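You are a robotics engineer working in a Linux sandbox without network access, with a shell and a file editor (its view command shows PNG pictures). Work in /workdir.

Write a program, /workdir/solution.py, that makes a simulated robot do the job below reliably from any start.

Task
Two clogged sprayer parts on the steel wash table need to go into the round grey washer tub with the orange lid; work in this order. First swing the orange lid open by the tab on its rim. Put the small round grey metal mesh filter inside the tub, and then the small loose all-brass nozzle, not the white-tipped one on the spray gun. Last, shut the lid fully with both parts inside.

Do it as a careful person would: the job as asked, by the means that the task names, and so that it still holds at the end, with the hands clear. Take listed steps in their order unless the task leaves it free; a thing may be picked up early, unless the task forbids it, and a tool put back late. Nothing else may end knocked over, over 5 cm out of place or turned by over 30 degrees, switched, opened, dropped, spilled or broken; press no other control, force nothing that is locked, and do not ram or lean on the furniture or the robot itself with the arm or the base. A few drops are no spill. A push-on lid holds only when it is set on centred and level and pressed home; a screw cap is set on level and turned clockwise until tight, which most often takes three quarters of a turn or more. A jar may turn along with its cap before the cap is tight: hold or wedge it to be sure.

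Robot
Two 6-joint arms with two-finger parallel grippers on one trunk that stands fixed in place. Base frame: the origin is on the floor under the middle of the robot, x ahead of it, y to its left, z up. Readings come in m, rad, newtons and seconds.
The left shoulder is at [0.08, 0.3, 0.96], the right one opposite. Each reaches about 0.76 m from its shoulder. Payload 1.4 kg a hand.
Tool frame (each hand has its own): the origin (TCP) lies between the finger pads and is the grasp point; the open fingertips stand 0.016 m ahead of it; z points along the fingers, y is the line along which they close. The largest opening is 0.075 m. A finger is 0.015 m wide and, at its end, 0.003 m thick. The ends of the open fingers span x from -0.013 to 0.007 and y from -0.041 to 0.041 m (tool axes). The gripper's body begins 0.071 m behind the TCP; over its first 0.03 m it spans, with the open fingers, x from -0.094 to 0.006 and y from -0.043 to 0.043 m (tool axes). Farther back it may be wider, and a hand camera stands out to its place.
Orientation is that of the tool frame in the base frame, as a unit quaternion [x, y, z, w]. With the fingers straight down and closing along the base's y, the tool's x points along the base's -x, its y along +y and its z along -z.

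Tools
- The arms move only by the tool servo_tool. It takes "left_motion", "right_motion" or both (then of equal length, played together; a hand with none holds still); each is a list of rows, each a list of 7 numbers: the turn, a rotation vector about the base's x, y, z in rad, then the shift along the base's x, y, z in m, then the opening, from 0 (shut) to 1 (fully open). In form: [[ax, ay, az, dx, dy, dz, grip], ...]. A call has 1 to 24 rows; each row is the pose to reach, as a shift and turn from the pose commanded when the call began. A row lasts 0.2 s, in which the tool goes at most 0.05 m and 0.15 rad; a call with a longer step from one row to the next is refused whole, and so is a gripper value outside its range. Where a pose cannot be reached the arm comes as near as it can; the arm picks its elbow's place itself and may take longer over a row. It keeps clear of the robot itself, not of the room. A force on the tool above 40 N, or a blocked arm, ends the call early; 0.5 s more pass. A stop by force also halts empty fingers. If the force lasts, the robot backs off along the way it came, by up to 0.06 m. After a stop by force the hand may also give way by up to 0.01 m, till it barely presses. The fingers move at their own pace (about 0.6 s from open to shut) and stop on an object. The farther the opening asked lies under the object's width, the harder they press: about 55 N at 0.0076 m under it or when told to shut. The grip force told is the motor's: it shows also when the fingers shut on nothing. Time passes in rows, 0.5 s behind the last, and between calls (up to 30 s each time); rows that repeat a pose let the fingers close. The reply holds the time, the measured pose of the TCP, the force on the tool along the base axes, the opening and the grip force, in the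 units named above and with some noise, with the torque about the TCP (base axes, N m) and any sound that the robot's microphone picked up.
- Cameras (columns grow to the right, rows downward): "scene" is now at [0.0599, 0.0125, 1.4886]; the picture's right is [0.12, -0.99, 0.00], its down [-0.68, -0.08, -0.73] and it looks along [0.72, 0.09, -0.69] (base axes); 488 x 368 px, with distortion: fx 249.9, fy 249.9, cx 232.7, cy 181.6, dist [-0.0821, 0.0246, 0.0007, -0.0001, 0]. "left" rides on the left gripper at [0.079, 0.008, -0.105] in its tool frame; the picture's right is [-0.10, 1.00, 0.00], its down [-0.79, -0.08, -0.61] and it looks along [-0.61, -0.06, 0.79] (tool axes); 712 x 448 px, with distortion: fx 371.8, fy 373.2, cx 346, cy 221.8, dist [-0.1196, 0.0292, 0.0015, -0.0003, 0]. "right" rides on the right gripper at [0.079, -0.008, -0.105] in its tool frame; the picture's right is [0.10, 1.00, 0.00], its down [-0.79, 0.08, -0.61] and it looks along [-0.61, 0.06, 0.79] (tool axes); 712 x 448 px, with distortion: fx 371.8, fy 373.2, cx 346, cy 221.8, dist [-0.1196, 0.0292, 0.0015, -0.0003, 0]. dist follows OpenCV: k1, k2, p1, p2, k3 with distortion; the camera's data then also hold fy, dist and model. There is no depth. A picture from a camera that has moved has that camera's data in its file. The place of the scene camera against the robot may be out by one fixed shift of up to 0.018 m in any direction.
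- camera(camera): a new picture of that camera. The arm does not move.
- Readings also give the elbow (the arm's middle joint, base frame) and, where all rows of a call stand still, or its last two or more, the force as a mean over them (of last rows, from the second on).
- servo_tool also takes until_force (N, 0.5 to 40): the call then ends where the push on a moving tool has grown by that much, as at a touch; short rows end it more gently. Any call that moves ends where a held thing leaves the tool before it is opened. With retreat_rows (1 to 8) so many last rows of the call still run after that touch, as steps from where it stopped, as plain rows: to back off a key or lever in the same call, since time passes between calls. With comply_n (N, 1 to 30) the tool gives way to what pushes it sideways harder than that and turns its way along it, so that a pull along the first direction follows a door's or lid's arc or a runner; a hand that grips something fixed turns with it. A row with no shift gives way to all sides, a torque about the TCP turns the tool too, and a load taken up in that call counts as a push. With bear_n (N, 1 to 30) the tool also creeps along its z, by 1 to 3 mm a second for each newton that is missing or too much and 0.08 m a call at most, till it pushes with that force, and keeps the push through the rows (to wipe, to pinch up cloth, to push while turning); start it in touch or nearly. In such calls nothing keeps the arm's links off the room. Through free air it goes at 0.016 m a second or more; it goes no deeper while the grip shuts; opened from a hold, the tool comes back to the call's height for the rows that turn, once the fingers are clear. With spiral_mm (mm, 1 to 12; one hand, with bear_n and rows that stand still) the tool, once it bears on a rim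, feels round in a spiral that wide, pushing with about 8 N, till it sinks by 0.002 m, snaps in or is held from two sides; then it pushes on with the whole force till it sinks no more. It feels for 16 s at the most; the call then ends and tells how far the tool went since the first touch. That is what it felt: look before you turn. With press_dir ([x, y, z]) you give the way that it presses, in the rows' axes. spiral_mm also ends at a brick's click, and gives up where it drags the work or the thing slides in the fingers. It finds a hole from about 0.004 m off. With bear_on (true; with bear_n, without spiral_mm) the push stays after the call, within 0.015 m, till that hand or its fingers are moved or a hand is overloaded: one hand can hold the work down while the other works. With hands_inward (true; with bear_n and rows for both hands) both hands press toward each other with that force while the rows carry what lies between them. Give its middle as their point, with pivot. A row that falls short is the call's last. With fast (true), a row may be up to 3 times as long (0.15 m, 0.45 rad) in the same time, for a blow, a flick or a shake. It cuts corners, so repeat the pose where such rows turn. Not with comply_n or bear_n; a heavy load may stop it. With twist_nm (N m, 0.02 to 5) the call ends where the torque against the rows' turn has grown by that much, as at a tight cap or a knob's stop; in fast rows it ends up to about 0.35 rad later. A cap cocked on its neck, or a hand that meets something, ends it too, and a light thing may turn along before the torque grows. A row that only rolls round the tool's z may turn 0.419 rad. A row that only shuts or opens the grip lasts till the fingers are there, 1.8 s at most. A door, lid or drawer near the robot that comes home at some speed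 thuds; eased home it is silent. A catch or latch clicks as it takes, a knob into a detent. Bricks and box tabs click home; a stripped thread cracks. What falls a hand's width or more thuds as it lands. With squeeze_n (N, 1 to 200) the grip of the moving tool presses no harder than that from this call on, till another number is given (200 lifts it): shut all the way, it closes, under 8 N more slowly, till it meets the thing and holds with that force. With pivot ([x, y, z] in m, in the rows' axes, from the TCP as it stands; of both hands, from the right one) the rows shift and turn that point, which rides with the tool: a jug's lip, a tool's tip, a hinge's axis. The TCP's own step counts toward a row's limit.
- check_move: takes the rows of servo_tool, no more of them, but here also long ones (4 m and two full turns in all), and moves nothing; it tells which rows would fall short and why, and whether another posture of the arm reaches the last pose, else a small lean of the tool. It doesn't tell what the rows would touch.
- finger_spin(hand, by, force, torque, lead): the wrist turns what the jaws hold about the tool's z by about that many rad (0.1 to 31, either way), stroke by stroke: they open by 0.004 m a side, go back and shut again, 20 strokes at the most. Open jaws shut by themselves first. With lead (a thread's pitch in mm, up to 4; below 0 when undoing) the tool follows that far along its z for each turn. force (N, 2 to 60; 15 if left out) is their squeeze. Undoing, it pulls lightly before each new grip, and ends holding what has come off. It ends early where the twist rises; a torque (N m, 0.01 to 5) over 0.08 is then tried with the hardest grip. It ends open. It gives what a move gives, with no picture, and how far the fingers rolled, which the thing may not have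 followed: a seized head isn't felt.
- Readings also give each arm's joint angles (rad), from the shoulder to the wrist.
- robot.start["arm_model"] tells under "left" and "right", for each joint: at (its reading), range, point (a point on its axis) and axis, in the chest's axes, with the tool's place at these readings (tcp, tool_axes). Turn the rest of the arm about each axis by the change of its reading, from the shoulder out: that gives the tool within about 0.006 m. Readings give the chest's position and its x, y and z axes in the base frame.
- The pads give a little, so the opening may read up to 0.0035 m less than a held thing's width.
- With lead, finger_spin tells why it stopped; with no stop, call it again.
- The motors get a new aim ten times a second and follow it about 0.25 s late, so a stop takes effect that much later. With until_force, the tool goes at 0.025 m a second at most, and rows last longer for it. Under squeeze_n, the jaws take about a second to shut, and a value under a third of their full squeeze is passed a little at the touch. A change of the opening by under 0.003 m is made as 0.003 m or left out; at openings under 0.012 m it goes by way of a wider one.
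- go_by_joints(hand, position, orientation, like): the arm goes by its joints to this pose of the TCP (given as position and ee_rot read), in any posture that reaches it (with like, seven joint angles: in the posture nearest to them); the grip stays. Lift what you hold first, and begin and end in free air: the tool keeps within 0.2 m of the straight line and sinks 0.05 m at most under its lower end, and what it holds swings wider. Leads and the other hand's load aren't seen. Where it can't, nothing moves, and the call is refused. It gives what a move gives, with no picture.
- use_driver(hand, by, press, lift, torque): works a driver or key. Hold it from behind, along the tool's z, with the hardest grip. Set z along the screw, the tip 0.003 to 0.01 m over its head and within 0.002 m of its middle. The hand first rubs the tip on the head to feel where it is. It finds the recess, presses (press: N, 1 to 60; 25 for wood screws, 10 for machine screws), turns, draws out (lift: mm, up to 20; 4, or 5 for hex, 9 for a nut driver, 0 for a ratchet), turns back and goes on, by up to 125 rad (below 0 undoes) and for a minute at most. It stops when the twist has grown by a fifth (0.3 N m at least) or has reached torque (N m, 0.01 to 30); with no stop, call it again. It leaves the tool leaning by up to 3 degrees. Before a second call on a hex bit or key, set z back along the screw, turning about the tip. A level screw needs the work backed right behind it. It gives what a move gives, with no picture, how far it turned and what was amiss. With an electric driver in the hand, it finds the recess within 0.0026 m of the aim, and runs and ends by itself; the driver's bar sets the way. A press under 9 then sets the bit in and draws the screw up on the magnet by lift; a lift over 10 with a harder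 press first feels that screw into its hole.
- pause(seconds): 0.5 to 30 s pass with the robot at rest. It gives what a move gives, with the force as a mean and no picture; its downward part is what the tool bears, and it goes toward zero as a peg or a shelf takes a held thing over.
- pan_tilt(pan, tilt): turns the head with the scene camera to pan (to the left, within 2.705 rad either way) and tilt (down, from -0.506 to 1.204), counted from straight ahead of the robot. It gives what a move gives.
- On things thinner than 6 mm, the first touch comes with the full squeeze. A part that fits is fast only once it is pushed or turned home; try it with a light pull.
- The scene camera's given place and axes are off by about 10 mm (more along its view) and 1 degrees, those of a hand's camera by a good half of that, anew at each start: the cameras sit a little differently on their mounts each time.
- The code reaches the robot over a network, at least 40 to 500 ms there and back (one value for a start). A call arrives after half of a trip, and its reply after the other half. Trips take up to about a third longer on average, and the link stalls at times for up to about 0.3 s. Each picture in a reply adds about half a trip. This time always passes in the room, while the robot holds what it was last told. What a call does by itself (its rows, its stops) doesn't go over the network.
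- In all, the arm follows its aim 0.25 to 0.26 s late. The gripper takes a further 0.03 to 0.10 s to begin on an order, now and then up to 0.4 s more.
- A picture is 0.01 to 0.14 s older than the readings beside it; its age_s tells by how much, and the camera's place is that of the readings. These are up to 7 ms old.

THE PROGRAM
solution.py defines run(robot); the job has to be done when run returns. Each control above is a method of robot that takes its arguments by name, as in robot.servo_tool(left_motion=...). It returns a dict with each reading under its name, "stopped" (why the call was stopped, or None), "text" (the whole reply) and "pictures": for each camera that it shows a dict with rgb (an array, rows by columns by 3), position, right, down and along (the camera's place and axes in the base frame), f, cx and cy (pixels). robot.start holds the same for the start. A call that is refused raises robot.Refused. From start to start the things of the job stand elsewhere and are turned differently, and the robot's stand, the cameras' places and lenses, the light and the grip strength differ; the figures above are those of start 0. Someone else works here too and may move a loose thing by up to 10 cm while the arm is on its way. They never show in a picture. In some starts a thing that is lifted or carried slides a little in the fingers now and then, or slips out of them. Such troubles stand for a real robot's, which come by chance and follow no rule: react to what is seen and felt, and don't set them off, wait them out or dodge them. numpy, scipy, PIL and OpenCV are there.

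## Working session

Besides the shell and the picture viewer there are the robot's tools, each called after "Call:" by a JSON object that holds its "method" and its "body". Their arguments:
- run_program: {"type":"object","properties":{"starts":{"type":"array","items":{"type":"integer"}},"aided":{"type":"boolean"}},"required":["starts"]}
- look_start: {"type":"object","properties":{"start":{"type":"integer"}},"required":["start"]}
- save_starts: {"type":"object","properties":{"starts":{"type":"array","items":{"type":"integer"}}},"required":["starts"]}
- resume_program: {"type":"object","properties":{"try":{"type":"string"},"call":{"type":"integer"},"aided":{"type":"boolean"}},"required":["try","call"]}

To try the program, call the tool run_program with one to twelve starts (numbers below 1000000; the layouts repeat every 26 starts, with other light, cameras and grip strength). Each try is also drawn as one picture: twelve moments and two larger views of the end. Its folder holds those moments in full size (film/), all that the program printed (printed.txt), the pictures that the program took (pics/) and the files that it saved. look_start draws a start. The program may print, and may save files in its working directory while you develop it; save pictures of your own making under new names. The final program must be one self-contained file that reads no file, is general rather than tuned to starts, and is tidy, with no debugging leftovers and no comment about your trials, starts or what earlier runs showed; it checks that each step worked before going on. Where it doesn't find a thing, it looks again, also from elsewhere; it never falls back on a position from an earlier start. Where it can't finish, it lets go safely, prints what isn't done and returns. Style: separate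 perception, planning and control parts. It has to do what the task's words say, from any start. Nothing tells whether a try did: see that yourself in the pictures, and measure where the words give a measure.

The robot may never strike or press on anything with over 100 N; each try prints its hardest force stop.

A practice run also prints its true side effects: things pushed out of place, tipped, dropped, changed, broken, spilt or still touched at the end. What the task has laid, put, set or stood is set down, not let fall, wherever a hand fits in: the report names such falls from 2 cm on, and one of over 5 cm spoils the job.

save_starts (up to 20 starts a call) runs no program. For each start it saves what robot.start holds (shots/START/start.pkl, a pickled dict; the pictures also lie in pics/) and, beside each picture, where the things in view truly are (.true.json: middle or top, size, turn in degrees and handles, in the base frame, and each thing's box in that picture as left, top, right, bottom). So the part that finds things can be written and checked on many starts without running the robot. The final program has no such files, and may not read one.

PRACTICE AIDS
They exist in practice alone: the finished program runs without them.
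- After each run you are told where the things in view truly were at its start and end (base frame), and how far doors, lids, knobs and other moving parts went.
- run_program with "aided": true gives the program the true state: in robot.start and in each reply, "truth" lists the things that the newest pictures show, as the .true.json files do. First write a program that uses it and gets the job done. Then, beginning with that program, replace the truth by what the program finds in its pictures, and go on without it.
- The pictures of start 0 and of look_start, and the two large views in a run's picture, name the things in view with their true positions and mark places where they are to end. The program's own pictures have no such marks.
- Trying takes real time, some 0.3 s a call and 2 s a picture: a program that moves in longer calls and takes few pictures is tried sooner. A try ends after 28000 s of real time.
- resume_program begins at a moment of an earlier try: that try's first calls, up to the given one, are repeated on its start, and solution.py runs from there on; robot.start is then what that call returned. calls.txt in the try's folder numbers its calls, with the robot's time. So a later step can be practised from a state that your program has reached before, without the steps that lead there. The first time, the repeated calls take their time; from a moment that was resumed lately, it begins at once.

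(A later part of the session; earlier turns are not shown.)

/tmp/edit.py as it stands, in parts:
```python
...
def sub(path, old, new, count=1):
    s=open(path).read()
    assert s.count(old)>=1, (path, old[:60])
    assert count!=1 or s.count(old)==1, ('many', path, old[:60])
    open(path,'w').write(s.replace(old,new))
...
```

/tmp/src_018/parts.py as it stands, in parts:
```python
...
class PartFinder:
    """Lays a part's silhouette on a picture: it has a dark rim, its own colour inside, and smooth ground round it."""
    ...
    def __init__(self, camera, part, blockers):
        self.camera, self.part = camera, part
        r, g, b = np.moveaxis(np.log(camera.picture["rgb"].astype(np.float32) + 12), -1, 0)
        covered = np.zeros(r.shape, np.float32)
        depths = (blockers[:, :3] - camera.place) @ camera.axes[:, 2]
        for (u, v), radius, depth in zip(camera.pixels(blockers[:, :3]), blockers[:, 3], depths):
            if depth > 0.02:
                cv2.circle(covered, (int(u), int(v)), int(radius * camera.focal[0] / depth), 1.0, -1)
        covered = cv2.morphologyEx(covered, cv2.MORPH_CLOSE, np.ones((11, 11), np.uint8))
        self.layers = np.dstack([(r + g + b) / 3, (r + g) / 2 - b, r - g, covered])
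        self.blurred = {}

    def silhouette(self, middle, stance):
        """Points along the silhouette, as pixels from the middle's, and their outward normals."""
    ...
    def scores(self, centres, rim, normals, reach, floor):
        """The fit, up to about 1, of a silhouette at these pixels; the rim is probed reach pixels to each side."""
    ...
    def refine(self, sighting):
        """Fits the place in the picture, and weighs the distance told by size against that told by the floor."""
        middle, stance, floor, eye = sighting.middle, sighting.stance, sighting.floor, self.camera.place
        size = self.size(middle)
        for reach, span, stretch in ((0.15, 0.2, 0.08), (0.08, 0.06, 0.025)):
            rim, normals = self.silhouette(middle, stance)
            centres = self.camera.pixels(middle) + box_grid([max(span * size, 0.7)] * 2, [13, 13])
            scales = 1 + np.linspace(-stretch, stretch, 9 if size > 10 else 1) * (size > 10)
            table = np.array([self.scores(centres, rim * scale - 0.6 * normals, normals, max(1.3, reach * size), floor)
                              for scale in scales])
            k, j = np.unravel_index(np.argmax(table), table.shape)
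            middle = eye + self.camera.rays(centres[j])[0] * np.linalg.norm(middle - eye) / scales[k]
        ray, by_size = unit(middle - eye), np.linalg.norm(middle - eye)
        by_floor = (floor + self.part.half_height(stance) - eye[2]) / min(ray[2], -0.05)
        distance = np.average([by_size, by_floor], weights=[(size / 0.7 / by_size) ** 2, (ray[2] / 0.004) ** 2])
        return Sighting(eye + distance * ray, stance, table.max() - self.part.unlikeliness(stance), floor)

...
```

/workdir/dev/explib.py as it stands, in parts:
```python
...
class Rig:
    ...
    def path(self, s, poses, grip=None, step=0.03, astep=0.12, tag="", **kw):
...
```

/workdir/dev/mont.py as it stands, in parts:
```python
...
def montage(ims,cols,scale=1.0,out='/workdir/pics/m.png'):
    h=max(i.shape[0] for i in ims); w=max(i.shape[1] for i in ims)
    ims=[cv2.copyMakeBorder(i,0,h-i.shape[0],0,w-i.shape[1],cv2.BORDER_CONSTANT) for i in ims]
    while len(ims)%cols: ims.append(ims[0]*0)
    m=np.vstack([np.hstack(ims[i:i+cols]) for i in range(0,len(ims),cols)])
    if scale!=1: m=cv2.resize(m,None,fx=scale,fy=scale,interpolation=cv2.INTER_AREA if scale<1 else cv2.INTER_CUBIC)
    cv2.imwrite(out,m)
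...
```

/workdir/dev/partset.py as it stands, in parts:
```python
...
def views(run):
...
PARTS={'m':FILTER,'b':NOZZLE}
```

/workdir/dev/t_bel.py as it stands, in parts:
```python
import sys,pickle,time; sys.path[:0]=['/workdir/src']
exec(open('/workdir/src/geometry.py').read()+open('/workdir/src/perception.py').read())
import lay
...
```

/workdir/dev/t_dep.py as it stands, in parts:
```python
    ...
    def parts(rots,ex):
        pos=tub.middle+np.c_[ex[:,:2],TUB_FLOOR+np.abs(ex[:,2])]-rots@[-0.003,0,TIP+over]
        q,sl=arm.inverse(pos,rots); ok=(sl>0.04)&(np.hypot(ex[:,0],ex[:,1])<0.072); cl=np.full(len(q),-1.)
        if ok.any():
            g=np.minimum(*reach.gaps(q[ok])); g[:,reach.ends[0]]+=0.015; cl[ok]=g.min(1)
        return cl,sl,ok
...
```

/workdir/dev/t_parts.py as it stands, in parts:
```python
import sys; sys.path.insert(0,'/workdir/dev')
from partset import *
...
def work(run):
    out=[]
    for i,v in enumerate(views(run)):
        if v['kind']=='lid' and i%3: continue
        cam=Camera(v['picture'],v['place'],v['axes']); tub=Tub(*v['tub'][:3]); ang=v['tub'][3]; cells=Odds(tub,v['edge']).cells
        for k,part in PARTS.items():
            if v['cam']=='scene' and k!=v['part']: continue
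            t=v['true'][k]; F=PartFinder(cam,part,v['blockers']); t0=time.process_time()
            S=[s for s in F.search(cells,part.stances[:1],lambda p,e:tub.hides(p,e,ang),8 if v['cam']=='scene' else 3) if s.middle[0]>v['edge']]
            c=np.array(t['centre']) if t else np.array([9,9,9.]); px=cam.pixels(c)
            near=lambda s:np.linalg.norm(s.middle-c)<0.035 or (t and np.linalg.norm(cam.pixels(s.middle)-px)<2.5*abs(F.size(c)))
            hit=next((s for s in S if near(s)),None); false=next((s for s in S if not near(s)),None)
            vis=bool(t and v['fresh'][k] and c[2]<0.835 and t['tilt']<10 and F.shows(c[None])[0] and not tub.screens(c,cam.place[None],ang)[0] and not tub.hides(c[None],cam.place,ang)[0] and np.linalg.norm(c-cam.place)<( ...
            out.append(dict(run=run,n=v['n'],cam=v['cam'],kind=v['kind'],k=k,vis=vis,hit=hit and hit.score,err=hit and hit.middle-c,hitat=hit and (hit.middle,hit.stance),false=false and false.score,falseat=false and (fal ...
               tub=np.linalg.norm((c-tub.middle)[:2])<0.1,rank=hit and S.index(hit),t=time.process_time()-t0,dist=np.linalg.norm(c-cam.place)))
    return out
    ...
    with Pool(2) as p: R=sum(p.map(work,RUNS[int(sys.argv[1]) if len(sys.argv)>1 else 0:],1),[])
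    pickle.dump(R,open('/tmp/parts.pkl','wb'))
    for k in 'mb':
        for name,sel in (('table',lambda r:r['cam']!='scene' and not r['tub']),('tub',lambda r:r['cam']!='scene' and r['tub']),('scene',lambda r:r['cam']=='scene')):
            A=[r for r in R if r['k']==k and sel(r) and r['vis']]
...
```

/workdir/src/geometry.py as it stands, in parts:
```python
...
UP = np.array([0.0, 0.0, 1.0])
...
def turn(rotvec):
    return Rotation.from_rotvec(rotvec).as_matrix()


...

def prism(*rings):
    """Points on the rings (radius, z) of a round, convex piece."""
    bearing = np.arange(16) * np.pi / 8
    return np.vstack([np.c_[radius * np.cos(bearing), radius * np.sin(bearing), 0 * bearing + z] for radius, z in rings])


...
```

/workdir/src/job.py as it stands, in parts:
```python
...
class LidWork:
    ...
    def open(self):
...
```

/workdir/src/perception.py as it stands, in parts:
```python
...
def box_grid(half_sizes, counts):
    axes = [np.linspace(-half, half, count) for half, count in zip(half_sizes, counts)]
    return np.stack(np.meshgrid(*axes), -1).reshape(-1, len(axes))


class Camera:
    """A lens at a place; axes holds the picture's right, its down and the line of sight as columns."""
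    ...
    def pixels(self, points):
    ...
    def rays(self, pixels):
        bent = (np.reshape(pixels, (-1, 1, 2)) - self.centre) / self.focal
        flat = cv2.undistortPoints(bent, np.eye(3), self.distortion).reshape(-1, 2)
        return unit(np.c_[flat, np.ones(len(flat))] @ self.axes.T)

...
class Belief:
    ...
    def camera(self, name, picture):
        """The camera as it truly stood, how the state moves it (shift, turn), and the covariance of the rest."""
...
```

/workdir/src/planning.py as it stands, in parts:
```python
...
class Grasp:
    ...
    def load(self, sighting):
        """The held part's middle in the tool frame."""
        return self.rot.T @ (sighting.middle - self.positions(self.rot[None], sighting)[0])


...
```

```bash
cd /workdir && cp /tmp/parts.pkl /tmp/parts_old.pkl && cat > /tmp/e.py <<'EOF'
import sys; sys.path.insert(0,'/workdir/dev')
from edit import *
P='/workdir/src/geometry.py'
s=open(P).read(); s=s[:s.index('def prism(*rings):')]+'''def prism(sides, *rings):
    """Points on the rings (radius, z) of a convex piece; two of its flat sides face along x."""
    bearing = (np.arange(sides) + 0.5) * 2 * np.pi / sides
    return np.vstack([np.c_[r * np.cos(bearing), r * np.sin(bearing), 0 * bearing + z] for r, z in rings])


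class Part:
    """A small part, made of convex pieces about its middle; z is its axis.

    Its colour is bounded in logarithms: brightness against the table, yellowness and redness.
    When it has toppled, its axis leans by topple and its middle lies at the height lying."""

    def __init__(self, name, pieces, colour, spins, topple, lying, grip_radius, grip_depth):
        self.name, self.pieces, self.colour = name, pieces, np.array(colour)
        self.spins, self.lying, self.grip_radius, self.grip_depth = spins, lying, grip_radius, grip_depth
        self.radius = max(np.hypot(*piece[:, :2].T).max() for piece in pieces)
        self.height = 2 * max(piece[:, 2].max() for piece in pieces)
        yaws = np.arange(0, np.pi * len(pieces), np.pi / 6)
        self.stances = [np.eye(3)] + [turn(UP * yaw) @ turn([0, topple, 0]) for yaw in yaws]

    @staticmethod
    def upright(stance):
        return stance[2, 2] > 0.7

    def variants(self, stance, span):
        """Stances that look a little different from this one; a span of 1 fills the gaps between the part's stances."""
        turns = self.spins if self.upright(stance) else np.linspace(-0.2, 0.2, 5)
        return [turn(UP * span * angle) @ stance for angle in turns]

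    def half_height(self, stance):
        return self.height / 2 if self.upright(stance) else self.lying

    def unlikeliness(self, stance):
        """What is taken off a sighting's score: a squat part seldom comes to rest on its side."""
        return 0.1 * (self.height < 2 * self.radius and not self.upright(stance))

    def overhang(self, stance):
        """How far the part's foot is to lie below the fingertips that hold it."""
        return self.height - self.grip_depth if self.upright(stance) else 0.004


FILTER = Part("mesh filter", [prism(16, (0.0147, -0.008), (0.0159, -0.0068), (0.0159, 0.0068), (0.0147, 0.008))],
              colour=[(-0.8, 0.65), (-0.06, 0.07), (-0.04, 0.06)], spins=[0.0], topple=np.pi / 2, lying=0.0155,
              grip_radius=0.0156, grip_depth=0.012)
NOZZLE = Part("brass nozzle", [prism(6, (0.012, -0.017), (0.013, -0.016), (0.013, -0.006), (0.012, -0.005)),
                               prism(16, (0.008, -0.005), (0.008, 0.016), (0.007, 0.017))],
              colour=[(-1.0, 0.5), (0.32, 0.54), (0.06, 0.24)], spins=np.linspace(-0.42, 0.42, 5), topple=1.73,
              lying=0.0105, grip_radius=0.008, grip_depth=0.016)
'''
open(P,'w').write(s)
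P='/workdir/src/parts.py'
sub(P,'''        self.layers = np.dstack([(r + g + b) / 3, (r + g) / 2 - b, r - g, covered])
''','''        light, tints = (r + g + b) / 3, np.dstack([(r + g) / 2 - b, r - g])
        greys = tints[(np.abs(tints).max(2) < 0.22) & (light > 4.2) & (r < 5.55)]
        self.layers = np.dstack([light, tints - (np.median(greys, 0) if len(greys) else 0), covered]).astype(np.float32)
''')
sub(P,'''        for reach, span, stretch in ((0.15, 0.2, 0.08), (0.08, 0.06, 0.025)):
            rim, normals = self.silhouette(middle, stance)
            centres = self.camera.pixels(middle) + box_grid([max(span * size, 0.7)] * 2, [13, 13])
            scales = 1 + np.linspace(-stretch, stretch, 9 if size > 10 else 1) * (size > 10)
            table = np.array([self.scores(centres, rim * scale - 0.6 * normals, normals, max(1.3, reach * size), floor)
                              for scale in scales])
            k, j = np.unravel_index(np.argmax(table), table.shape)
            middle = eye + self.camera.rays(centres[j])[0] * np.linalg.norm(middle - eye) / scales[k]
''','''        for reach, span, stretch, twist in ((0.15, 0.2, 0.08, 1.0), (0.08, 0.06, 0.025, 0.3)):
            centres = self.camera.pixels(middle) + box_grid([max(span * size, 0.7)] * 2, [13, 13])

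            def fit(stance, scale):
                rim, normals = self.silhouette(middle, stance)
                return self.scores(centres, rim * scale - 0.6 * normals, normals, max(1.3, reach * size), floor)
            scale = 1.0
            if size > 10:
                stance = max(self.part.variants(stance, twist), key=lambda variant: fit(variant, 1.0).max())
                scale = max(1 + np.linspace(-stretch, stretch, 9), key=lambda scale: fit(stance, scale).max())
            table = fit(stance, scale)
            middle = eye + self.camera.rays(centres[np.argmax(table)])[0] * np.linalg.norm(middle - eye) / scale
''')
EOF
python3 /tmp/e.py; cat > dev/t_show.py <<'EOF'
"""t_show 'condition' hit|false : crops of results of t_parts"""
import sys; sys.path.insert(0,'/workdir/dev')
from partset import *
from mont import montage
R=pickle.load(open('/tmp/parts.pkl','rb')); want=eval('lambda r:'+sys.argv[1]); R=[r for r in R if want(r)]; print(len(R)); ims=[]; cache={}
for r in R[:32]:
    if r['run'] not in cache: cache={r['run']:views(r['run'])}
    v=next(v for v in cache[r['run']] if v['n']==r['n']); cam=Camera(v['picture'],v['place'],v['axes']); F=PartFinder(cam,PARTS[r['k']],v['blockers'])
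    at=r[sys.argv[2]+'at'] or (r['true'],np.eye(3)); px=cam.pixels(at[0]); rim,_=F.silhouette(*at); h=80 if r['cam']!='scene' else 20
    px=np.clip(px,0,cam.size); im=np.pad(v['picture']['rgb'][...,::-1],((h,h),(h,h),(0,0)))[int(px[1]):int(px[1])+2*h,int(px[0]):int(px[0])+2*h].copy(); z=96/h; im=cv2.resize(im,None,fx=z,fy=z)
    for p in rim: cv2.circle(im,tuple(int(x) for x in (p+px%1+h+0.5)*z),1,(0,255,0),-1)
    cv2.putText(im,f"{r['run'][1:3]}/{r['run'].split('start')[1]} {r['n']} {r[sys.argv[2]] or 0:.2f}",(3,16),0,0.55,(0,255,255),2); ims.append(im)
montage(ims,8,1)
EOF
time python3 dev/t_parts.py 17; python3 dev/t_show.py "r['vis'] and (r['hit'] or 0)<0.55 and r['cam']!='scene'" hit
```

```text
m table 90 true [0.   0.   0.37 0.49 0.68 0.75] first 86 dz [1.9 2.5]
m tub 30 true [0.   0.23 0.46 0.54 0.62 0.7 ] first 29 dz [-0.8  2.2]
m scene 13 true [0.   0.09 0.21 0.37 0.46 0.51] first 8 dz [0. 0.]
m false 252 [0.25 0.4  0.45 0.5  0.53 0.69] t 0.76
b table 48 true [0.53 0.6  0.61 0.63 0.68 0.71] first 48 dz [2.4 1.3]
b tub 7 true [0.48 0.51 0.54 0.6  0.73 0.78] first 7 dz [3.  1.2]
b scene 10 true [0.71 0.71 0.71 0.71 0.72 0.73] first 10 dz [0. 0.]
b false 252 [0.   0.15 0.2  0.27 0.3  0.32] t 0.86
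16
real	4m7.406s
user	7m23.428s
sys	0m2.698s
```

View /workdir/pics/m.png

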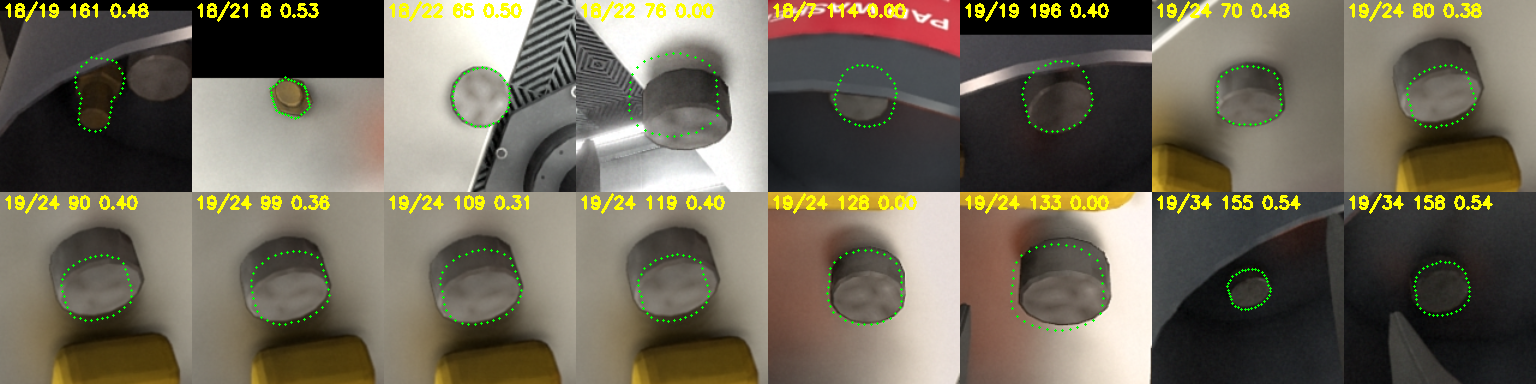

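```bash
cd /workdir; wc -l src/*.py dev/*.py; cat src/geometry.py
```

```text
   100 src/control.py
   324 src/geometry.py
   592 src/job.py
   176 src/parts.py
   344 src/perception.py
   504 src/planning.py
    10 dev/base.py
    41 dev/body.py
    58 dev/cal.py
    36 dev/cal2.py
    16 dev/chk.py
     8 dev/edit.py
    44 dev/exp1.py
    68 dev/exp2.py
    65 dev/exp3.py
    38 dev/exp4.py
    55 dev/exp5.py
    50 dev/exp6.py
    27 dev/exp7.py
   123 dev/explib.py
    47 dev/fing.py
    55 dev/fit0.py
     4 dev/fit0p.py
    20 dev/grid.py
   113 dev/kin.py
    14 dev/lay.py
    18 dev/lidset.py
    33 dev/lidview.py
    13 dev/mont.py
    28 dev/ov.py
    21 dev/ov2.py
    25 dev/partset.py
    19 dev/rep3.py
     5 dev/rep4.py
    35 dev/replay.py
    12 dev/shots.py
    19 dev/t_bel.py
    23 dev/t_col.py
    18 dev/t_cover.py
    23 dev/t_dep.py
     5 dev/t_edge.py
    17 dev/t_fail.py
    39 dev/t_flick.py
    26 dev/t_flick2.py
    42 dev/t_flick3.py
    16 dev/t_foam.py
     9 dev/t_half.py
    13 dev/t_kin.py
    20 dev/t_lid.py
    26 dev/t_looks.py
    16 dev/t_one.py
    25 dev/t_part.py
    27 dev/t_parts.py
    24 dev/t_place.py
     4 dev/t_seat.py
    10 dev/t_shove.py
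    13 dev/t_show.py
     9 dev/t_shut.py
    14 dev/t_stroke.py
    12 dev/t_tr.py
    17 dev/t_trade.py
    12 dev/t_trade2.py
    12 dev/t_turn.py
    19 dev/t_turn2.py
    23 dev/t_why.py
    13 dev/trace.py
     8 dev/v1.py
    17 dev/v2.py
    16 dev/v3.py
    10 dev/v4.py
    13 dev/v5.py
    92 dev/wrap.py
  3843 total
"""Open the washer tub, put the mesh filter and the brass nozzle inside, and shut the lid."""
import itertools
import math

import cv2
import numpy as np
from scipy.ndimage import binary_dilation, binary_opening, binary_propagation, map_coordinates
from scipy.optimize import least_squares, lsq_linear
from scipy.spatial import cKDTree
from scipy.spatial.distance import cdist
from scipy.spatial.transform import Rotation


# ---------------------------------------------------------------------------
# Geometry: the shapes of the robot and of the things
# ---------------------------------------------------------------------------

SIDES = ("left", "right")
UP = np.array([0.0, 0.0, 1.0])
TABLE = 0.80                # height of the table top
JAW = 0.075                 # widest opening of a gripper
TIP = 0.016                 # fingertips ahead of the TCP
LENS = np.array([0.079, 0.0, -0.105])   # about where a hand's camera is in the tool frame

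TUB_FLOOR = 0.812
HINGE = 0.116               # hinge behind the tub's middle
HINGE_Z = 0.914
LID_RADIUS = 0.112
LID_UNDER, LID_TOP = -0.002, 0.008      # faces of the lid, from the hinge's plane
TAB_END = 0.254             # from the hinge
TAB_HALF = 0.022

FINGER = np.array([         # stations along a finger: z, least x, most x, thickness
    [0.016, -0.008, 0.003, 0.003], [0.008, -0.013, 0.007, 0.004], [0.0, -0.017, 0.007, 0.006],
    [-0.010, -0.024, 0.007, 0.008], [-0.020, -0.034, 0.008, 0.012], [-0.030, -0.048, 0.008, 0.016],
    [-0.040, -0.068, 0.009, 0.021], [-0.050, -0.094, 0.009, 0.025], [-0.060, -0.096, 0.009, 0.025]])


def unit(v):
    v = np.asarray(v, float)
    return v / np.linalg.norm(v, axis=-1, keepdims=True)


def turn(rotvec):
    return Rotation.from_rotvec(rotvec).as_matrix()


def rotvec_of(matrix):
    return Rotation.from_matrix(matrix).as_rotvec()


def wrap(angle):
    return (angle + np.pi) % (2 * np.pi) - np.pi


def gap(*excess):
    """Distance to a body, from how far a point lies beyond each of its perpendicular bounds."""
    return np.sqrt(sum(np.maximum(e, 0) ** 2 for e in excess))


def finger_balls(stations=FINGER):
    """Balls (x, y, z, radius) that fill one finger whose pad lies in the plane y = 0."""
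    balls = []
    for z, low, high, thick in stations:
        r = thick / 2
        count = max(int((high - low) / max(thick, 0.008)) + 1, 2)
        balls += [(x, r, min(z, TIP - r), r) for x in np.linspace(low + r, high - r, count)]
    return np.array(balls)


def hand_balls(side, width):
    """Balls in the tool frame for the +y finger, the -y finger and the rest of a hand."""
    finger = finger_balls() + [0, width / 2, 0, 0]
    rails = [(x, y, -0.073, 0.014) for x in np.linspace(-0.082, -0.006, 4) for y in np.linspace(-0.036, 0.036, 4)]
    motor = [(-0.044, 0, z, 0.032) for z in (-0.105, -0.13, -0.155, -0.18)] + [(-0.082, 0, -0.097, 0.019)]
    stalk = [(x, 0, -0.12, 0.009) for x in (0.0, 0.02, 0.04, 0.06)]
    lens = [(0.086, 0.008 if side == "left" else -0.008, -0.115, 0.021)]
    return finger, finger * [1, -1, 1, 1], np.vstack([rails, motor, stalk, lens])


class Arm:
    """Kinematics of one arm, from the robot's own arm model."""

    JOINTS = [0, 1, 3, 4, 5, 6]
    STIFFNESS = np.array([80.0, 80.0, 80.0, 10.0, 10.0, 10.0])

    def __init__(self, start, side):
        model = start["arm_model"][side]
        chest = np.array(start["chest position"], float)
        axes = np.array(start["chest axes"], float).T
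        self.side = side
        self.at = np.array(model["at"], float)[self.JOINTS]
        self.limits = np.array(model["range"], float)[self.JOINTS]
        self.points = np.array(model["point"], float)[self.JOINTS] @ axes.T + chest
        self.axes = unit(np.array(model["axis"], float)[self.JOINTS] @ axes.T)
        self.tcp = axes @ np.array(model["tcp"], float) + chest
        self.tool = Rotation.from_matrix(axes @ np.array(model["tool_axes"], float).T).as_matrix()
        roll_axis = self.axes[5]
        self.wrist = self.points[5] + roll_axis * ((self.points[4] - self.points[5]) @ roll_axis)
        self.wrist_in_tool = self.tool.T @ (self.wrist - self.tcp)
        radial = np.cross(self.axes[1], UP)
        self.heading = math.atan2(radial[1], radial[0])
        flat = [complex((p - self.points[0]) @ radial, p[2]) for p in (*self.points[1:4], self.wrist)]
        self.shoulder_flat = flat[0]
        self.links = np.diff(flat)
        self.signs = np.sign([self.axes[0][2], 1, 1, 1,
                              np.cross(self.axes[4], self.tool[:, 2]) @ self.axes[1],
                              roll_axis @ self.tool[:, 2]])
        self.swing_at = math.asin(self.tool[:, 2] @ self.axes[1])
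        self.pitch_at = np.angle(complex(self.tool[:, 2] @ radial, self.tool[2, 2]))
        self.roll_at = math.atan2(self.tool[:, 0] @ self.axes[1], self.tool[:, 1] @ self.axes[1])
        self.link_balls = self._link_balls()

    def _link_balls(self):
        def row(a, b, count, radius):
            return np.c_[np.linspace(a, b, count), np.full(count, radius)]
        elbow, pitch = self.points[2:4]
        crook = elbow + 0.06 * np.cross(unit(pitch - elbow), self.axes[1])
        out = self.axes[4] * np.sign(self.axes[4] @ np.cross(self.wrist - pitch, self.axes[1]))
        return {2: row(crook, pitch, 7, 0.037),
                3: np.vstack([row(self.wrist + 0.055 * out, self.wrist + 0.078 * out, 2, 0.036),
                              row(pitch, self.wrist + 0.05 * out, 3, 0.034)])}

    def frames(self, q):
        """Turn and shift of every link against its place in the model, for joint rows q."""
        q = np.atleast_2d(q)
        rot = np.broadcast_to(np.eye(3), (len(q), 3, 3))
        shift = np.zeros((len(q), 3))
        out = []
        for j in range(6):
            skew = np.cross(np.eye(3), self.axes[j])
            angle = (q[:, j] - self.at[j])[:, None, None]
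            step = np.eye(3) + np.sin(angle) * skew + (1 - np.cos(angle)) * (skew @ skew)
            shift = shift + np.einsum("nij,nj->ni", rot, self.points[j] - step @ self.points[j])
            rot = rot @ step
            out.append((rot, shift))
        return out

    def forward(self, q):
        rot, shift = self.frames(q)[5]
        pos, rot = rot @ self.tcp + shift, rot @ self.tool
        return (pos[0], rot[0]) if np.ndim(q) == 1 else (pos, rot)

    def inverse(self, pos, rot):
        """Joint rows for tool poses, and how far (rad) each stays from a limit; below 0 is out of reach."""
        single = np.ndim(pos) == 1 and np.ndim(rot) == 2
        rot = np.reshape(rot, (-1, 3, 3))
        wrist = np.reshape(pos, (-1, 3)) + rot @ self.wrist_in_tool
        rot = np.broadcast_to(rot, (len(wrist), 3, 3))
        rel = wrist - self.points[0]
        heading = np.arctan2(rel[:, 1], rel[:, 0])
        radial = np.stack([np.cos(heading), np.sin(heading), 0 * heading], 1)
        side = np.einsum("ni,nij->nj", np.cross(UP, radial), rot)
        swing = np.arcsin(np.clip(side[:, 2], -1, 1))
        pitch = np.arctan2(rot[:, 2, 2], np.einsum("ni,ni->n", rot[:, :, 2], radial))
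        tip = wrap(pitch - self.pitch_at)
        span = (np.hypot(rel[:, 0], rel[:, 1]) + 1j * wrist[:, 2]
                - self.links[2] * np.exp(1j * tip) - self.shoulder_flat)
        a, b = np.abs(self.links[:2])
        cosine = (np.abs(span) ** 2 - a * a - b * b) / (2 * a * b)
        bend = np.arccos(np.clip(cosine, -1, 1))
        upper = np.angle(span) + np.arctan2(b * np.sin(bend), a + b * np.cos(bend))
        d_upper = wrap(upper - np.angle(self.links[0]))
        d_fore = wrap(upper - bend - np.angle(self.links[1]))
        roll = np.arctan2(side[:, 0], side[:, 1])
        q = self.at + self.signs * np.stack([
            wrap(heading - self.heading), -d_upper, d_upper - d_fore, d_fore - tip,
            swing - self.swing_at, wrap(roll - self.roll_at)], 1)
        slack = np.minimum(q - self.limits[:, 0], self.limits[:, 1] - q).min(1)
        slack = np.minimum(slack, np.minimum(bend / 2 - 0.05, 3 * (1 - cosine)))
        return (q[0], slack[0]) if single else (q, slack)

    def jacobian(self, q):
        """Tool speed (shift, then turn) for each joint's speed."""
        tcp = self.forward(q)[0]
        columns = []
        for (rot, shift), point, axis in zip(self.frames(q), self.points, self.axes):
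            axis = rot[0] @ axis
            columns.append(np.r_[np.cross(axis, tcp - rot[0] @ point - shift[0]), axis])
        return np.array(columns).T

    def balls(self, q, hand):
        """Middles (rows, balls, 3) and radii of the given hand balls, then of the wrist and forearm."""
        frames = self.frames(q)
        on_hand = np.c_[hand[:, :3] @ self.tool.T + self.tcp, hand[:, 3]]
        groups = [(5, on_hand), *self.link_balls.items()]
        middles = [b[:, :3] @ frames[link][0].transpose(0, 2, 1) + frames[link][1][:, None] for link, b in groups]
        return np.concatenate(middles, 1).astype(np.float32), np.concatenate([b[:, 3] for _, b in groups])


class Tub:
    """Where the tub stands. The lid's axes run from the hinge to the tab, along the hinge, and out of its top."""

    def __init__(self, x, y, heading):
        self.middle, self.heading = np.array([x, y, 0.0]), heading
        self.axes = turn(UP * heading)
        self.pivot = self.middle - HINGE * self.axes[:, 0] + HINGE_Z * UP
        self.wide = math.radians(90 + 2.5 * math.cos(heading))     # how far the lid is to open and stay in reach

    def lid_axes(self, angle):
        return self.axes @ turn([0, -angle, 0])

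    def to_lid(self, points, angle):
        return (points - self.pivot.astype(points.dtype)) @ self.lid_axes(angle).astype(points.dtype)

    def from_lid(self, points, angle):
        return np.asarray(points) @ self.lid_axes(angle).T + self.pivot

    @staticmethod
    def outline_gap(s, b):
        """Distance from the lid's outline, in its plane."""
        disc = np.hypot(s - HINGE, b) - LID_RADIUS
        return np.minimum(gap(disc), gap(s - TAB_END, HINGE - s, np.abs(b) - TAB_HALF))

    def body_gap(self, points):
        a, b, z = np.moveaxis((points - self.middle.astype(points.dtype)) @ self.axes.astype(points.dtype), -1, 0)
        r = np.hypot(a, b)
        wall = gap(np.abs(r - 0.1015 - 0.06 * (z - 0.81)) - 0.003, z - 0.912)
        foot = np.minimum(gap(r - 0.117, z - TUB_FLOOR), gap(np.abs(r - 0.108) - 0.009, z - 0.818))
        block = gap(np.abs(a + 0.114) - 0.009, np.abs(b) - 0.03, np.abs(z - 0.897) - 0.016)
        return np.minimum(np.minimum(wall, foot), block)

    def lid_gaps(self, points, angle):
        """Distances to the lid's plate, and to the wheel under it and the crank on it."""
        s, b, h = np.moveaxis(self.to_lid(points, angle), -1, 0)
        r = np.hypot(s - HINGE, b)
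        plate = gap(self.outline_gap(s, b), LID_UNDER - h, h - LID_TOP)
        wheel = np.minimum(gap(r - 0.06, np.abs(h + 0.075) - 0.01), gap(r - 0.009, -0.085 - h, h))
        crank = np.minimum(gap(np.abs(s - HINGE) - 0.014, -0.014 - b, b - 0.08, -h, h - 0.026),
                           gap(np.hypot(s - HINGE, b - 0.068) - 0.010, -h, h - 0.072))
        return plate, np.minimum(wheel, crank)

    def hides(self, points, eye, angle, plate=True):
        """Which points lie behind the tub or its lid."""
        sight = points[:, None] + unit(eye - points)[:, None] * np.arange(0.012, 0.45 if plate else 0.2, 0.005)[:, None]
        gaps = [self.body_gap(sight), *self.lid_gaps(sight, angle)[0 if plate else 1:]]
        before_eye = np.linalg.norm(sight - points[:, None], axis=2) < np.linalg.norm(eye - points, axis=1)[:, None]
        return np.any((np.minimum.reduce(gaps) < 0.001) & before_eye, 1)

    def screens(self, place, eyes, angle):
        """From which eyes the tub hides some of a small part that stands beside it."""
        near_side = place + 0.02 * unit((self.middle - place) * [1, 1, 0])
        return self.hides(np.tile(near_side, (len(eyes), 1)), eyes, angle)


class Room:
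    """Everything that the arms have to keep clear of."""

    CLUTTER = 0.04          # the tools that lie on the table are lower than this

    def __init__(self, tub, foamer):
        self.tub = tub
        self.foamer = foamer

    def fixed_gap(self, points, bare=None):
        """Distance to all but the lid. Round the point bare, only the table itself counts below."""
        x, y, z = np.moveaxis(points, -1, 0)
        open_table = np.hypot(x - float(self.tub.middle[0]), y - float(self.tub.middle[1])) < 0.16
        if bare is not None:
            open_table |= np.hypot(x - float(bare[0]), y - float(bare[1])) < 0.09
        below = z - TABLE - np.where(open_table, np.float32(0), np.float32(self.CLUTTER))
        dx, dy = x - float(self.foamer[0]), y - float(self.foamer[1])
        r = np.hypot(dx, dy)
        bottle = np.minimum(gap(r - 0.074, z - 1.0), gap(r - 0.03, z - 1.15))
        head = gap(np.abs(dx) - 0.025, np.abs(dy) - 0.125, z - 1.07, 0.92 - z)
        back = np.minimum(0.07 - dx, gap(-0.09 - dx, dy + 0.15, z - 0.98))
        shelf = gap(-0.10 - dx, 1.3 - z)
        trunk = np.minimum(gap(x - 0.16, np.abs(y) - 0.16, z - 0.97), gap(x - 0.1, np.abs(y) - 0.1))
        return np.minimum.reduce([below, bottle, head, back, shelf, trunk, self.tub.body_gap(points)])

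    def gaps(self, points, angle, bare=None):
        """Distances to the lid's plate, and to everything else."""
        plate, fittings = self.tub.lid_gaps(points, angle)
        return plate, np.minimum(fittings, self.fixed_gap(points, bare))


def prism(sides, *rings):
    """Points on the rings (radius, z) of a convex piece; two of its flat sides face along x."""
    bearing = (np.arange(sides) + 0.5) * 2 * np.pi / sides
    return np.vstack([np.c_[r * np.cos(bearing), r * np.sin(bearing), 0 * bearing + z] for r, z in rings])


class Part:
    """A small part, made of convex pieces about its middle; z is its axis.

    Its colour is bounded in logarithms: brightness against the table, yellowness and redness.
    When it has toppled, its axis leans by topple and its middle lies at the height lying."""

    def __init__(self, name, pieces, colour, spins, topple, lying, grip_radius, grip_depth):
        self.name, self.pieces, self.colour = name, pieces, np.array(colour)
        self.spins, self.lying, self.grip_radius, self.grip_depth = spins, lying, grip_radius, grip_depth
        self.radius = max(np.hypot(*piece[:, :2].T).max() for piece in pieces)
        self.height = 2 * max(piece[:, 2].max() for piece in pieces)
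        yaws = np.arange(0, np.pi * len(pieces), np.pi / 6)
        self.stances = [np.eye(3)] + [turn(UP * yaw) @ turn([0, topple, 0]) for yaw in yaws]

    @staticmethod
    def upright(stance):
        return stance[2, 2] > 0.7

    def variants(self, stance, span):
        """Stances that look a little different from this one; a span of 1 fills the gaps between the part's stances."""
        turns = self.spins if self.upright(stance) else np.linspace(-0.2, 0.2, 5)
        return [turn(UP * span * angle) @ stance for angle in turns]

    def half_height(self, stance):
        return self.height / 2 if self.upright(stance) else self.lying

    def unlikeliness(self, stance):
        """What is taken off a sighting's score: a squat part seldom comes to rest on its side."""
        return 0.1 * (self.height < 2 * self.radius and not self.upright(stance))

    def overhang(self, stance):
        """How far the part's foot is to lie below the fingertips that hold it."""
        return self.height - self.grip_depth if self.upright(stance) else 0.004


FILTER = Part("mesh filter", [prism(16, (0.0147, -0.008), (0.0159, -0.0068), (0.0159, 0.0068), (0.0147, 0.008))],
              colour=[(-0.8, 0.65), (-0.06, 0.07), (-0.04, 0.06)], spins=[0.0], topple=np.pi / 2, lying=0.0155,
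              grip_radius=0.0156, grip_depth=0.012)
NOZZLE = Part("brass nozzle", [prism(6, (0.012, -0.017), (0.013, -0.016), (0.013, -0.006), (0.012, -0.005)),
                               prism(16, (0.008, -0.005), (0.008, 0.016), (0.007, 0.017))],
              colour=[(-1.0, 0.5), (0.32, 0.54), (0.06, 0.24)], spins=np.linspace(-0.42, 0.42, 5), topple=1.73,
              lying=0.0105, grip_radius=0.008, grip_depth=0.016)
```

```bash
cd /workdir; cat src/parts.py
```

```text
CELL = 0.04
CELL_SPOTS = box_grid([CELL / 2, CELL / 2, 0], [21, 21, 1])


class Sighting:
    """A part as one picture shows it: its middle, the turn of its axes, how well it fits, and what it stands on."""

    def __init__(self, middle, stance, score, floor):
        self.middle, self.stance, self.score, self.floor = middle, stance, score, floor


class PartFinder:
    """Lays a part's silhouette on a picture: it has a dark rim, its own colour inside, and smooth ground round it."""

    POINTS = 36

    def __init__(self, camera, part, blockers):
        self.camera, self.part = camera, part
        r, g, b = np.moveaxis(np.log(camera.picture["rgb"].astype(np.float32) + 12), -1, 0)
        covered = np.zeros(r.shape, np.float32)
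        depths = (blockers[:, :3] - camera.place) @ camera.axes[:, 2]
        for (u, v), radius, depth in zip(camera.pixels(blockers[:, :3]), blockers[:, 3], depths):
            if depth > 0.02:
                cv2.circle(covered, (int(u), int(v)), int(radius * camera.focal[0] / depth), 1.0, -1)
        covered = cv2.morphologyEx(covered, cv2.MORPH_CLOSE, np.ones((11, 11), np.uint8))
        light, tints = (r + g + b) / 3, np.dstack([(r + g) / 2 - b, r - g])
        greys = tints[(np.abs(tints).max(2) < 0.22) & (light > 4.2) & (r < 5.55)]
        self.layers = np.dstack([light, tints - (np.median(greys, 0) if len(greys) else 0), covered]).astype(np.float32)
        self.blurred = {}

    def silhouette(self, middle, stance):
        """Points along the silhouette, as pixels from the middle's, and their outward normals."""
        centre = self.camera.pixels(middle)
        pieces = [self.camera.pixels(piece @ stance.T + middle) - centre for piece in self.part.pieces]
        zoom = 60 / max(np.abs(piece).max() for piece in pieces)
        mask = np.zeros((129, 129), np.uint8)
        for piece in pieces:
            cv2.fillConvexPoly(mask, cv2.convexHull(np.round(piece * zoom + 64).astype(np.int32)), 1)
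        rim = max(cv2.findContours(mask, cv2.RETR_EXTERNAL, cv2.CHAIN_APPROX_NONE)[0], key=len)[:, 0] - 64.0
        marks = np.arange(self.POINTS) * len(rim) // self.POINTS
        along = unit(rim[(marks + 4) % len(rim)] - rim[marks - 4])
        return rim[marks] / zoom, along[:, ::-1] * [-1, 1]

    def scores(self, centres, rim, normals, reach, floor):
        """The fit, up to about 1, of a silhouette at these pixels; the rim is probed reach pixels to each side."""
        blur = round(reach * 1.6) / 4
        if blur not in self.blurred:
            self.blurred[blur] = cv2.GaussianBlur(self.layers, (0, 0), blur)
        probes = np.vstack([rim + k * reach * normals for k in (-1, 0, 1, 2.2)] + [0.4 * rim])
        values = cv2.remap(self.blurred[blur], (centres[:, None] + probes).astype(np.float32), None,
                           cv2.INTER_LINEAR, borderValue=(0, 0, 0, 1))
        inner, on, outer, ground, core = np.split(values, 5, axis=1)
        seen = np.maximum(inner[..., 3], ground[..., 3]) < 0.05

        def mean(x, scale):
            return np.sum(seen * x / (np.abs(x) + scale), 1) / np.maximum(seen.sum(1), 0.75 * self.POINTS)
        dark_rim = (inner + outer)[..., 0] / 2 - on[..., 0]
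        if self.part.colour[1, 0] > 0:
            edge = mean(dark_rim + (inner - outer)[..., 1], 0.09)
        else:
            edge = mean(dark_rim, 0.03) if floor == TABLE else mean((inner - outer)[..., 0], 0.12)
        rough = np.maximum(np.abs(ground - outer)[..., :2] - 0.08, 0).sum(-1)
        core[..., 0] = (core - ground)[..., 0].mean(1, keepdims=True)
        odd = np.maximum(self.part.colour[:, 0] - core[..., :3], 0) + np.maximum(core[..., :3] - self.part.colour[:, 1], 0)
        return edge - 0.5 * mean(rough, 0.2) - mean(odd @ [floor == TABLE, 1, 1], 0.15)

    def size(self, middle):
        """The part's radius in pixels."""
        return self.part.radius * self.camera.focal[0] / ((middle - self.camera.place) @ self.camera.axes[:, 2])

    def shows(self, places):
        """Which places are in the picture with room for the part, and not behind a hand."""
        pixels = self.camera.pixels(places)
        covered = cv2.dilate(self.layers[..., 3], np.ones((35, 35), np.uint8))
        return self.camera.shows(pixels, 22) & (sample(covered, pixels) < 0.05)

    def search(self, cells, stances, hides, count=3):
        """The best sightings in square cells of a floor, leaving out the places that hides tells are hidden."""
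        found = []
        for stance, cell in itertools.product(stances, cells[self.camera.shows(self.camera.pixels(cells), -30)]):
            middle = cell + self.part.half_height(stance) * UP
            size = self.size(middle)
            if 2.5 < size < 80:
                spots = middle + CELL_SPOTS
                scores = self.scores(self.camera.pixels(spots), *self.silhouette(middle, stance), max(1.3, 0.2 * size), cell[2])
                found.append(Sighting(spots[np.argmax(scores)], stance, scores.max(), cell[2]))
        found = sorted(found, key=lambda sighting: -sighting.score)[:20 * count]
        found = [s for s in found if not hides(s.middle[None], self.camera.place)[0]][:3 * count]
        best = sorted(map(self.refine, found), key=lambda sighting: -sighting.score)
        return [s for k, s in enumerate(best) if all(np.linalg.norm(s.middle - o.middle) > 0.025 for o in best[:k])][:count]

    def refine(self, sighting):
        """Fits the place in the picture, and weighs the distance told by size against that told by the floor."""
        middle, stance, floor, eye = sighting.middle, sighting.stance, sighting.floor, self.camera.place
        size = self.size(middle)
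        for reach, span, stretch, twist in ((0.15, 0.2, 0.08, 1.0), (0.08, 0.06, 0.025, 0.3)):
            centres = self.camera.pixels(middle) + box_grid([max(span * size, 0.7)] * 2, [13, 13])

            def fit(stance, scale):
                rim, normals = self.silhouette(middle, stance)
                return self.scores(centres, rim * scale - 0.6 * normals, normals, max(1.3, reach * size), floor)
            scale = 1.0
            if size > 10:
                stance = max(self.part.variants(stance, twist), key=lambda variant: fit(variant, 1.0).max())
                scale = max(1 + np.linspace(-stretch, stretch, 9), key=lambda scale: fit(stance, scale).max())
            table = fit(stance, scale)
            middle = eye + self.camera.rays(centres[np.argmax(table)])[0] * np.linalg.norm(middle - eye) / scale
        ray, by_size = unit(middle - eye), np.linalg.norm(middle - eye)
        by_floor = (floor + self.part.half_height(stance) - eye[2]) / min(ray[2], -0.05)
        distance = np.average([by_size, by_floor], weights=[(size / 0.7 / by_size) ** 2, (ray[2] / 0.004) ** 2])
        return Sighting(eye + distance * ray, stance, table.max() - self.part.unlikeliness(stance), floor)

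    def clutter(self, sighting):
        """Places near a part where the picture shows sharp edges, which the bare steel has not."""
        layers = cv2.GaussianBlur(self.layers, (0, 0), 1.5)
        sharp = np.abs(layers - cv2.GaussianBlur(layers, (0, 0), 4))[..., :2].max(2) > 0.045
        places = sighting.middle * [1, 1, 0] + box_grid([0.08, 0.08, 0], [54, 54, 1]) + (sighting.floor + 0.01) * UP
        pixels = self.camera.pixels(places)
        apart = np.linalg.norm(pixels - self.camera.pixels(sighting.middle), axis=1) / self.size(sighting.middle)
        covered = sample(cv2.dilate(layers[..., 3], np.ones((17, 17), np.uint8)), pixels) > 0.05
        return places[self.camera.shows(pixels) & (sample(sharp.astype(float), pixels) > 0.5) & ~covered & (apart > 2)]


def cells_round(middle, radius, floor):
    """Middles of the search cells that cover a disc."""
    count = int(radius / CELL + 0.5)
    cells = box_grid([count * CELL, count * CELL, 0], [2 * count + 1, 2 * count + 1, 1])
    return cells[np.linalg.norm(cells, axis=1) < radius + CELL / 2] + np.r_[middle[:2], floor]


class Odds:
    """How likely a part is to be in each cell of the table and of the tub's floor."""

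    def __init__(self, tub, edge):
        table = box_grid([4 * CELL, 14 * CELL, 0], [9, 29, 1]) + [edge + 4.5 * CELL, 0, TABLE]
        apart = np.linalg.norm((table - tub.middle)[:, :2], axis=1)
        in_tub = cells_round(tub.middle, 0.07, TUB_FLOOR)
        self.cells = np.vstack([table[apart > 0.11], in_tub])
        self.weights = np.r_[np.exp(-(apart[apart > 0.11] / 0.3) ** 2), np.full(len(in_tub), 0.1)]

    def nearness(self, place, spread):
        return np.exp(-0.5 * np.sum((self.cells - place)[:, :2] ** 2, 1) / spread ** 2)

    def expect(self, place, spread):
        self.weights += 20 * self.nearness(place, spread)

    def favour(self, sighting):
        self.weights *= 1 + 60 * max(sighting.score - 0.25, 0) * self.nearness(sighting.middle, CELL / 2)

    def rule_out(self, seen):
        """Takes in a fruitless look at the likeliest cell, which showed these cells."""
        self.weights[np.argmax(self.weights)] *= 0.3
        self.weights[seen] *= 0.05


def find_table_edge(camera):
    """How far ahead the table begins: the last line across the picture that is sharp all along."""
    light = cv2.GaussianBlur(np.log(camera.picture["rgb"].astype(np.float32).mean(2) + 12), (0, 0), 0.8)
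    ahead = np.arange(0.22, 0.55, 0.002)
    x, y = np.meshgrid(ahead, np.linspace(-0.4, 0.4, 81), indexing="ij")
    profile = sample(light, camera.pixels(np.stack([x, y, 0 * x + TABLE], -1)))
    step = np.median(profile[3:] - profile[:-3], 1)
    return float(ahead[np.nonzero(step >= 0.6 * step.max())[0][-1]])


def find_foamer(camera):
    """Where the pump bottle behind the tub stands, by its green collar and the green cap above it."""
    r, g, b = np.moveaxis(camera.picture["rgb"].astype(np.float32) + 12, -1, 0)
    green = cv2.GaussianBlur(np.clip(np.log(g / np.maximum(r, b)) / 0.25, 0, 1), (0, 0), 2.5)
    places = box_grid([0.25, 0.4], [101, 161]) + [0.85, 0]
    collar, cap = (sample(green, camera.pixels(np.c_[places, np.full(len(places), z)] + [dx, 0, 0]))
                   for dx, z in ((-0.02, 1.003), (0.0, 1.122)))
    score = collar * cap
    return np.average(places, 0, score ** 4) if score.max() > 0.1 else None
```

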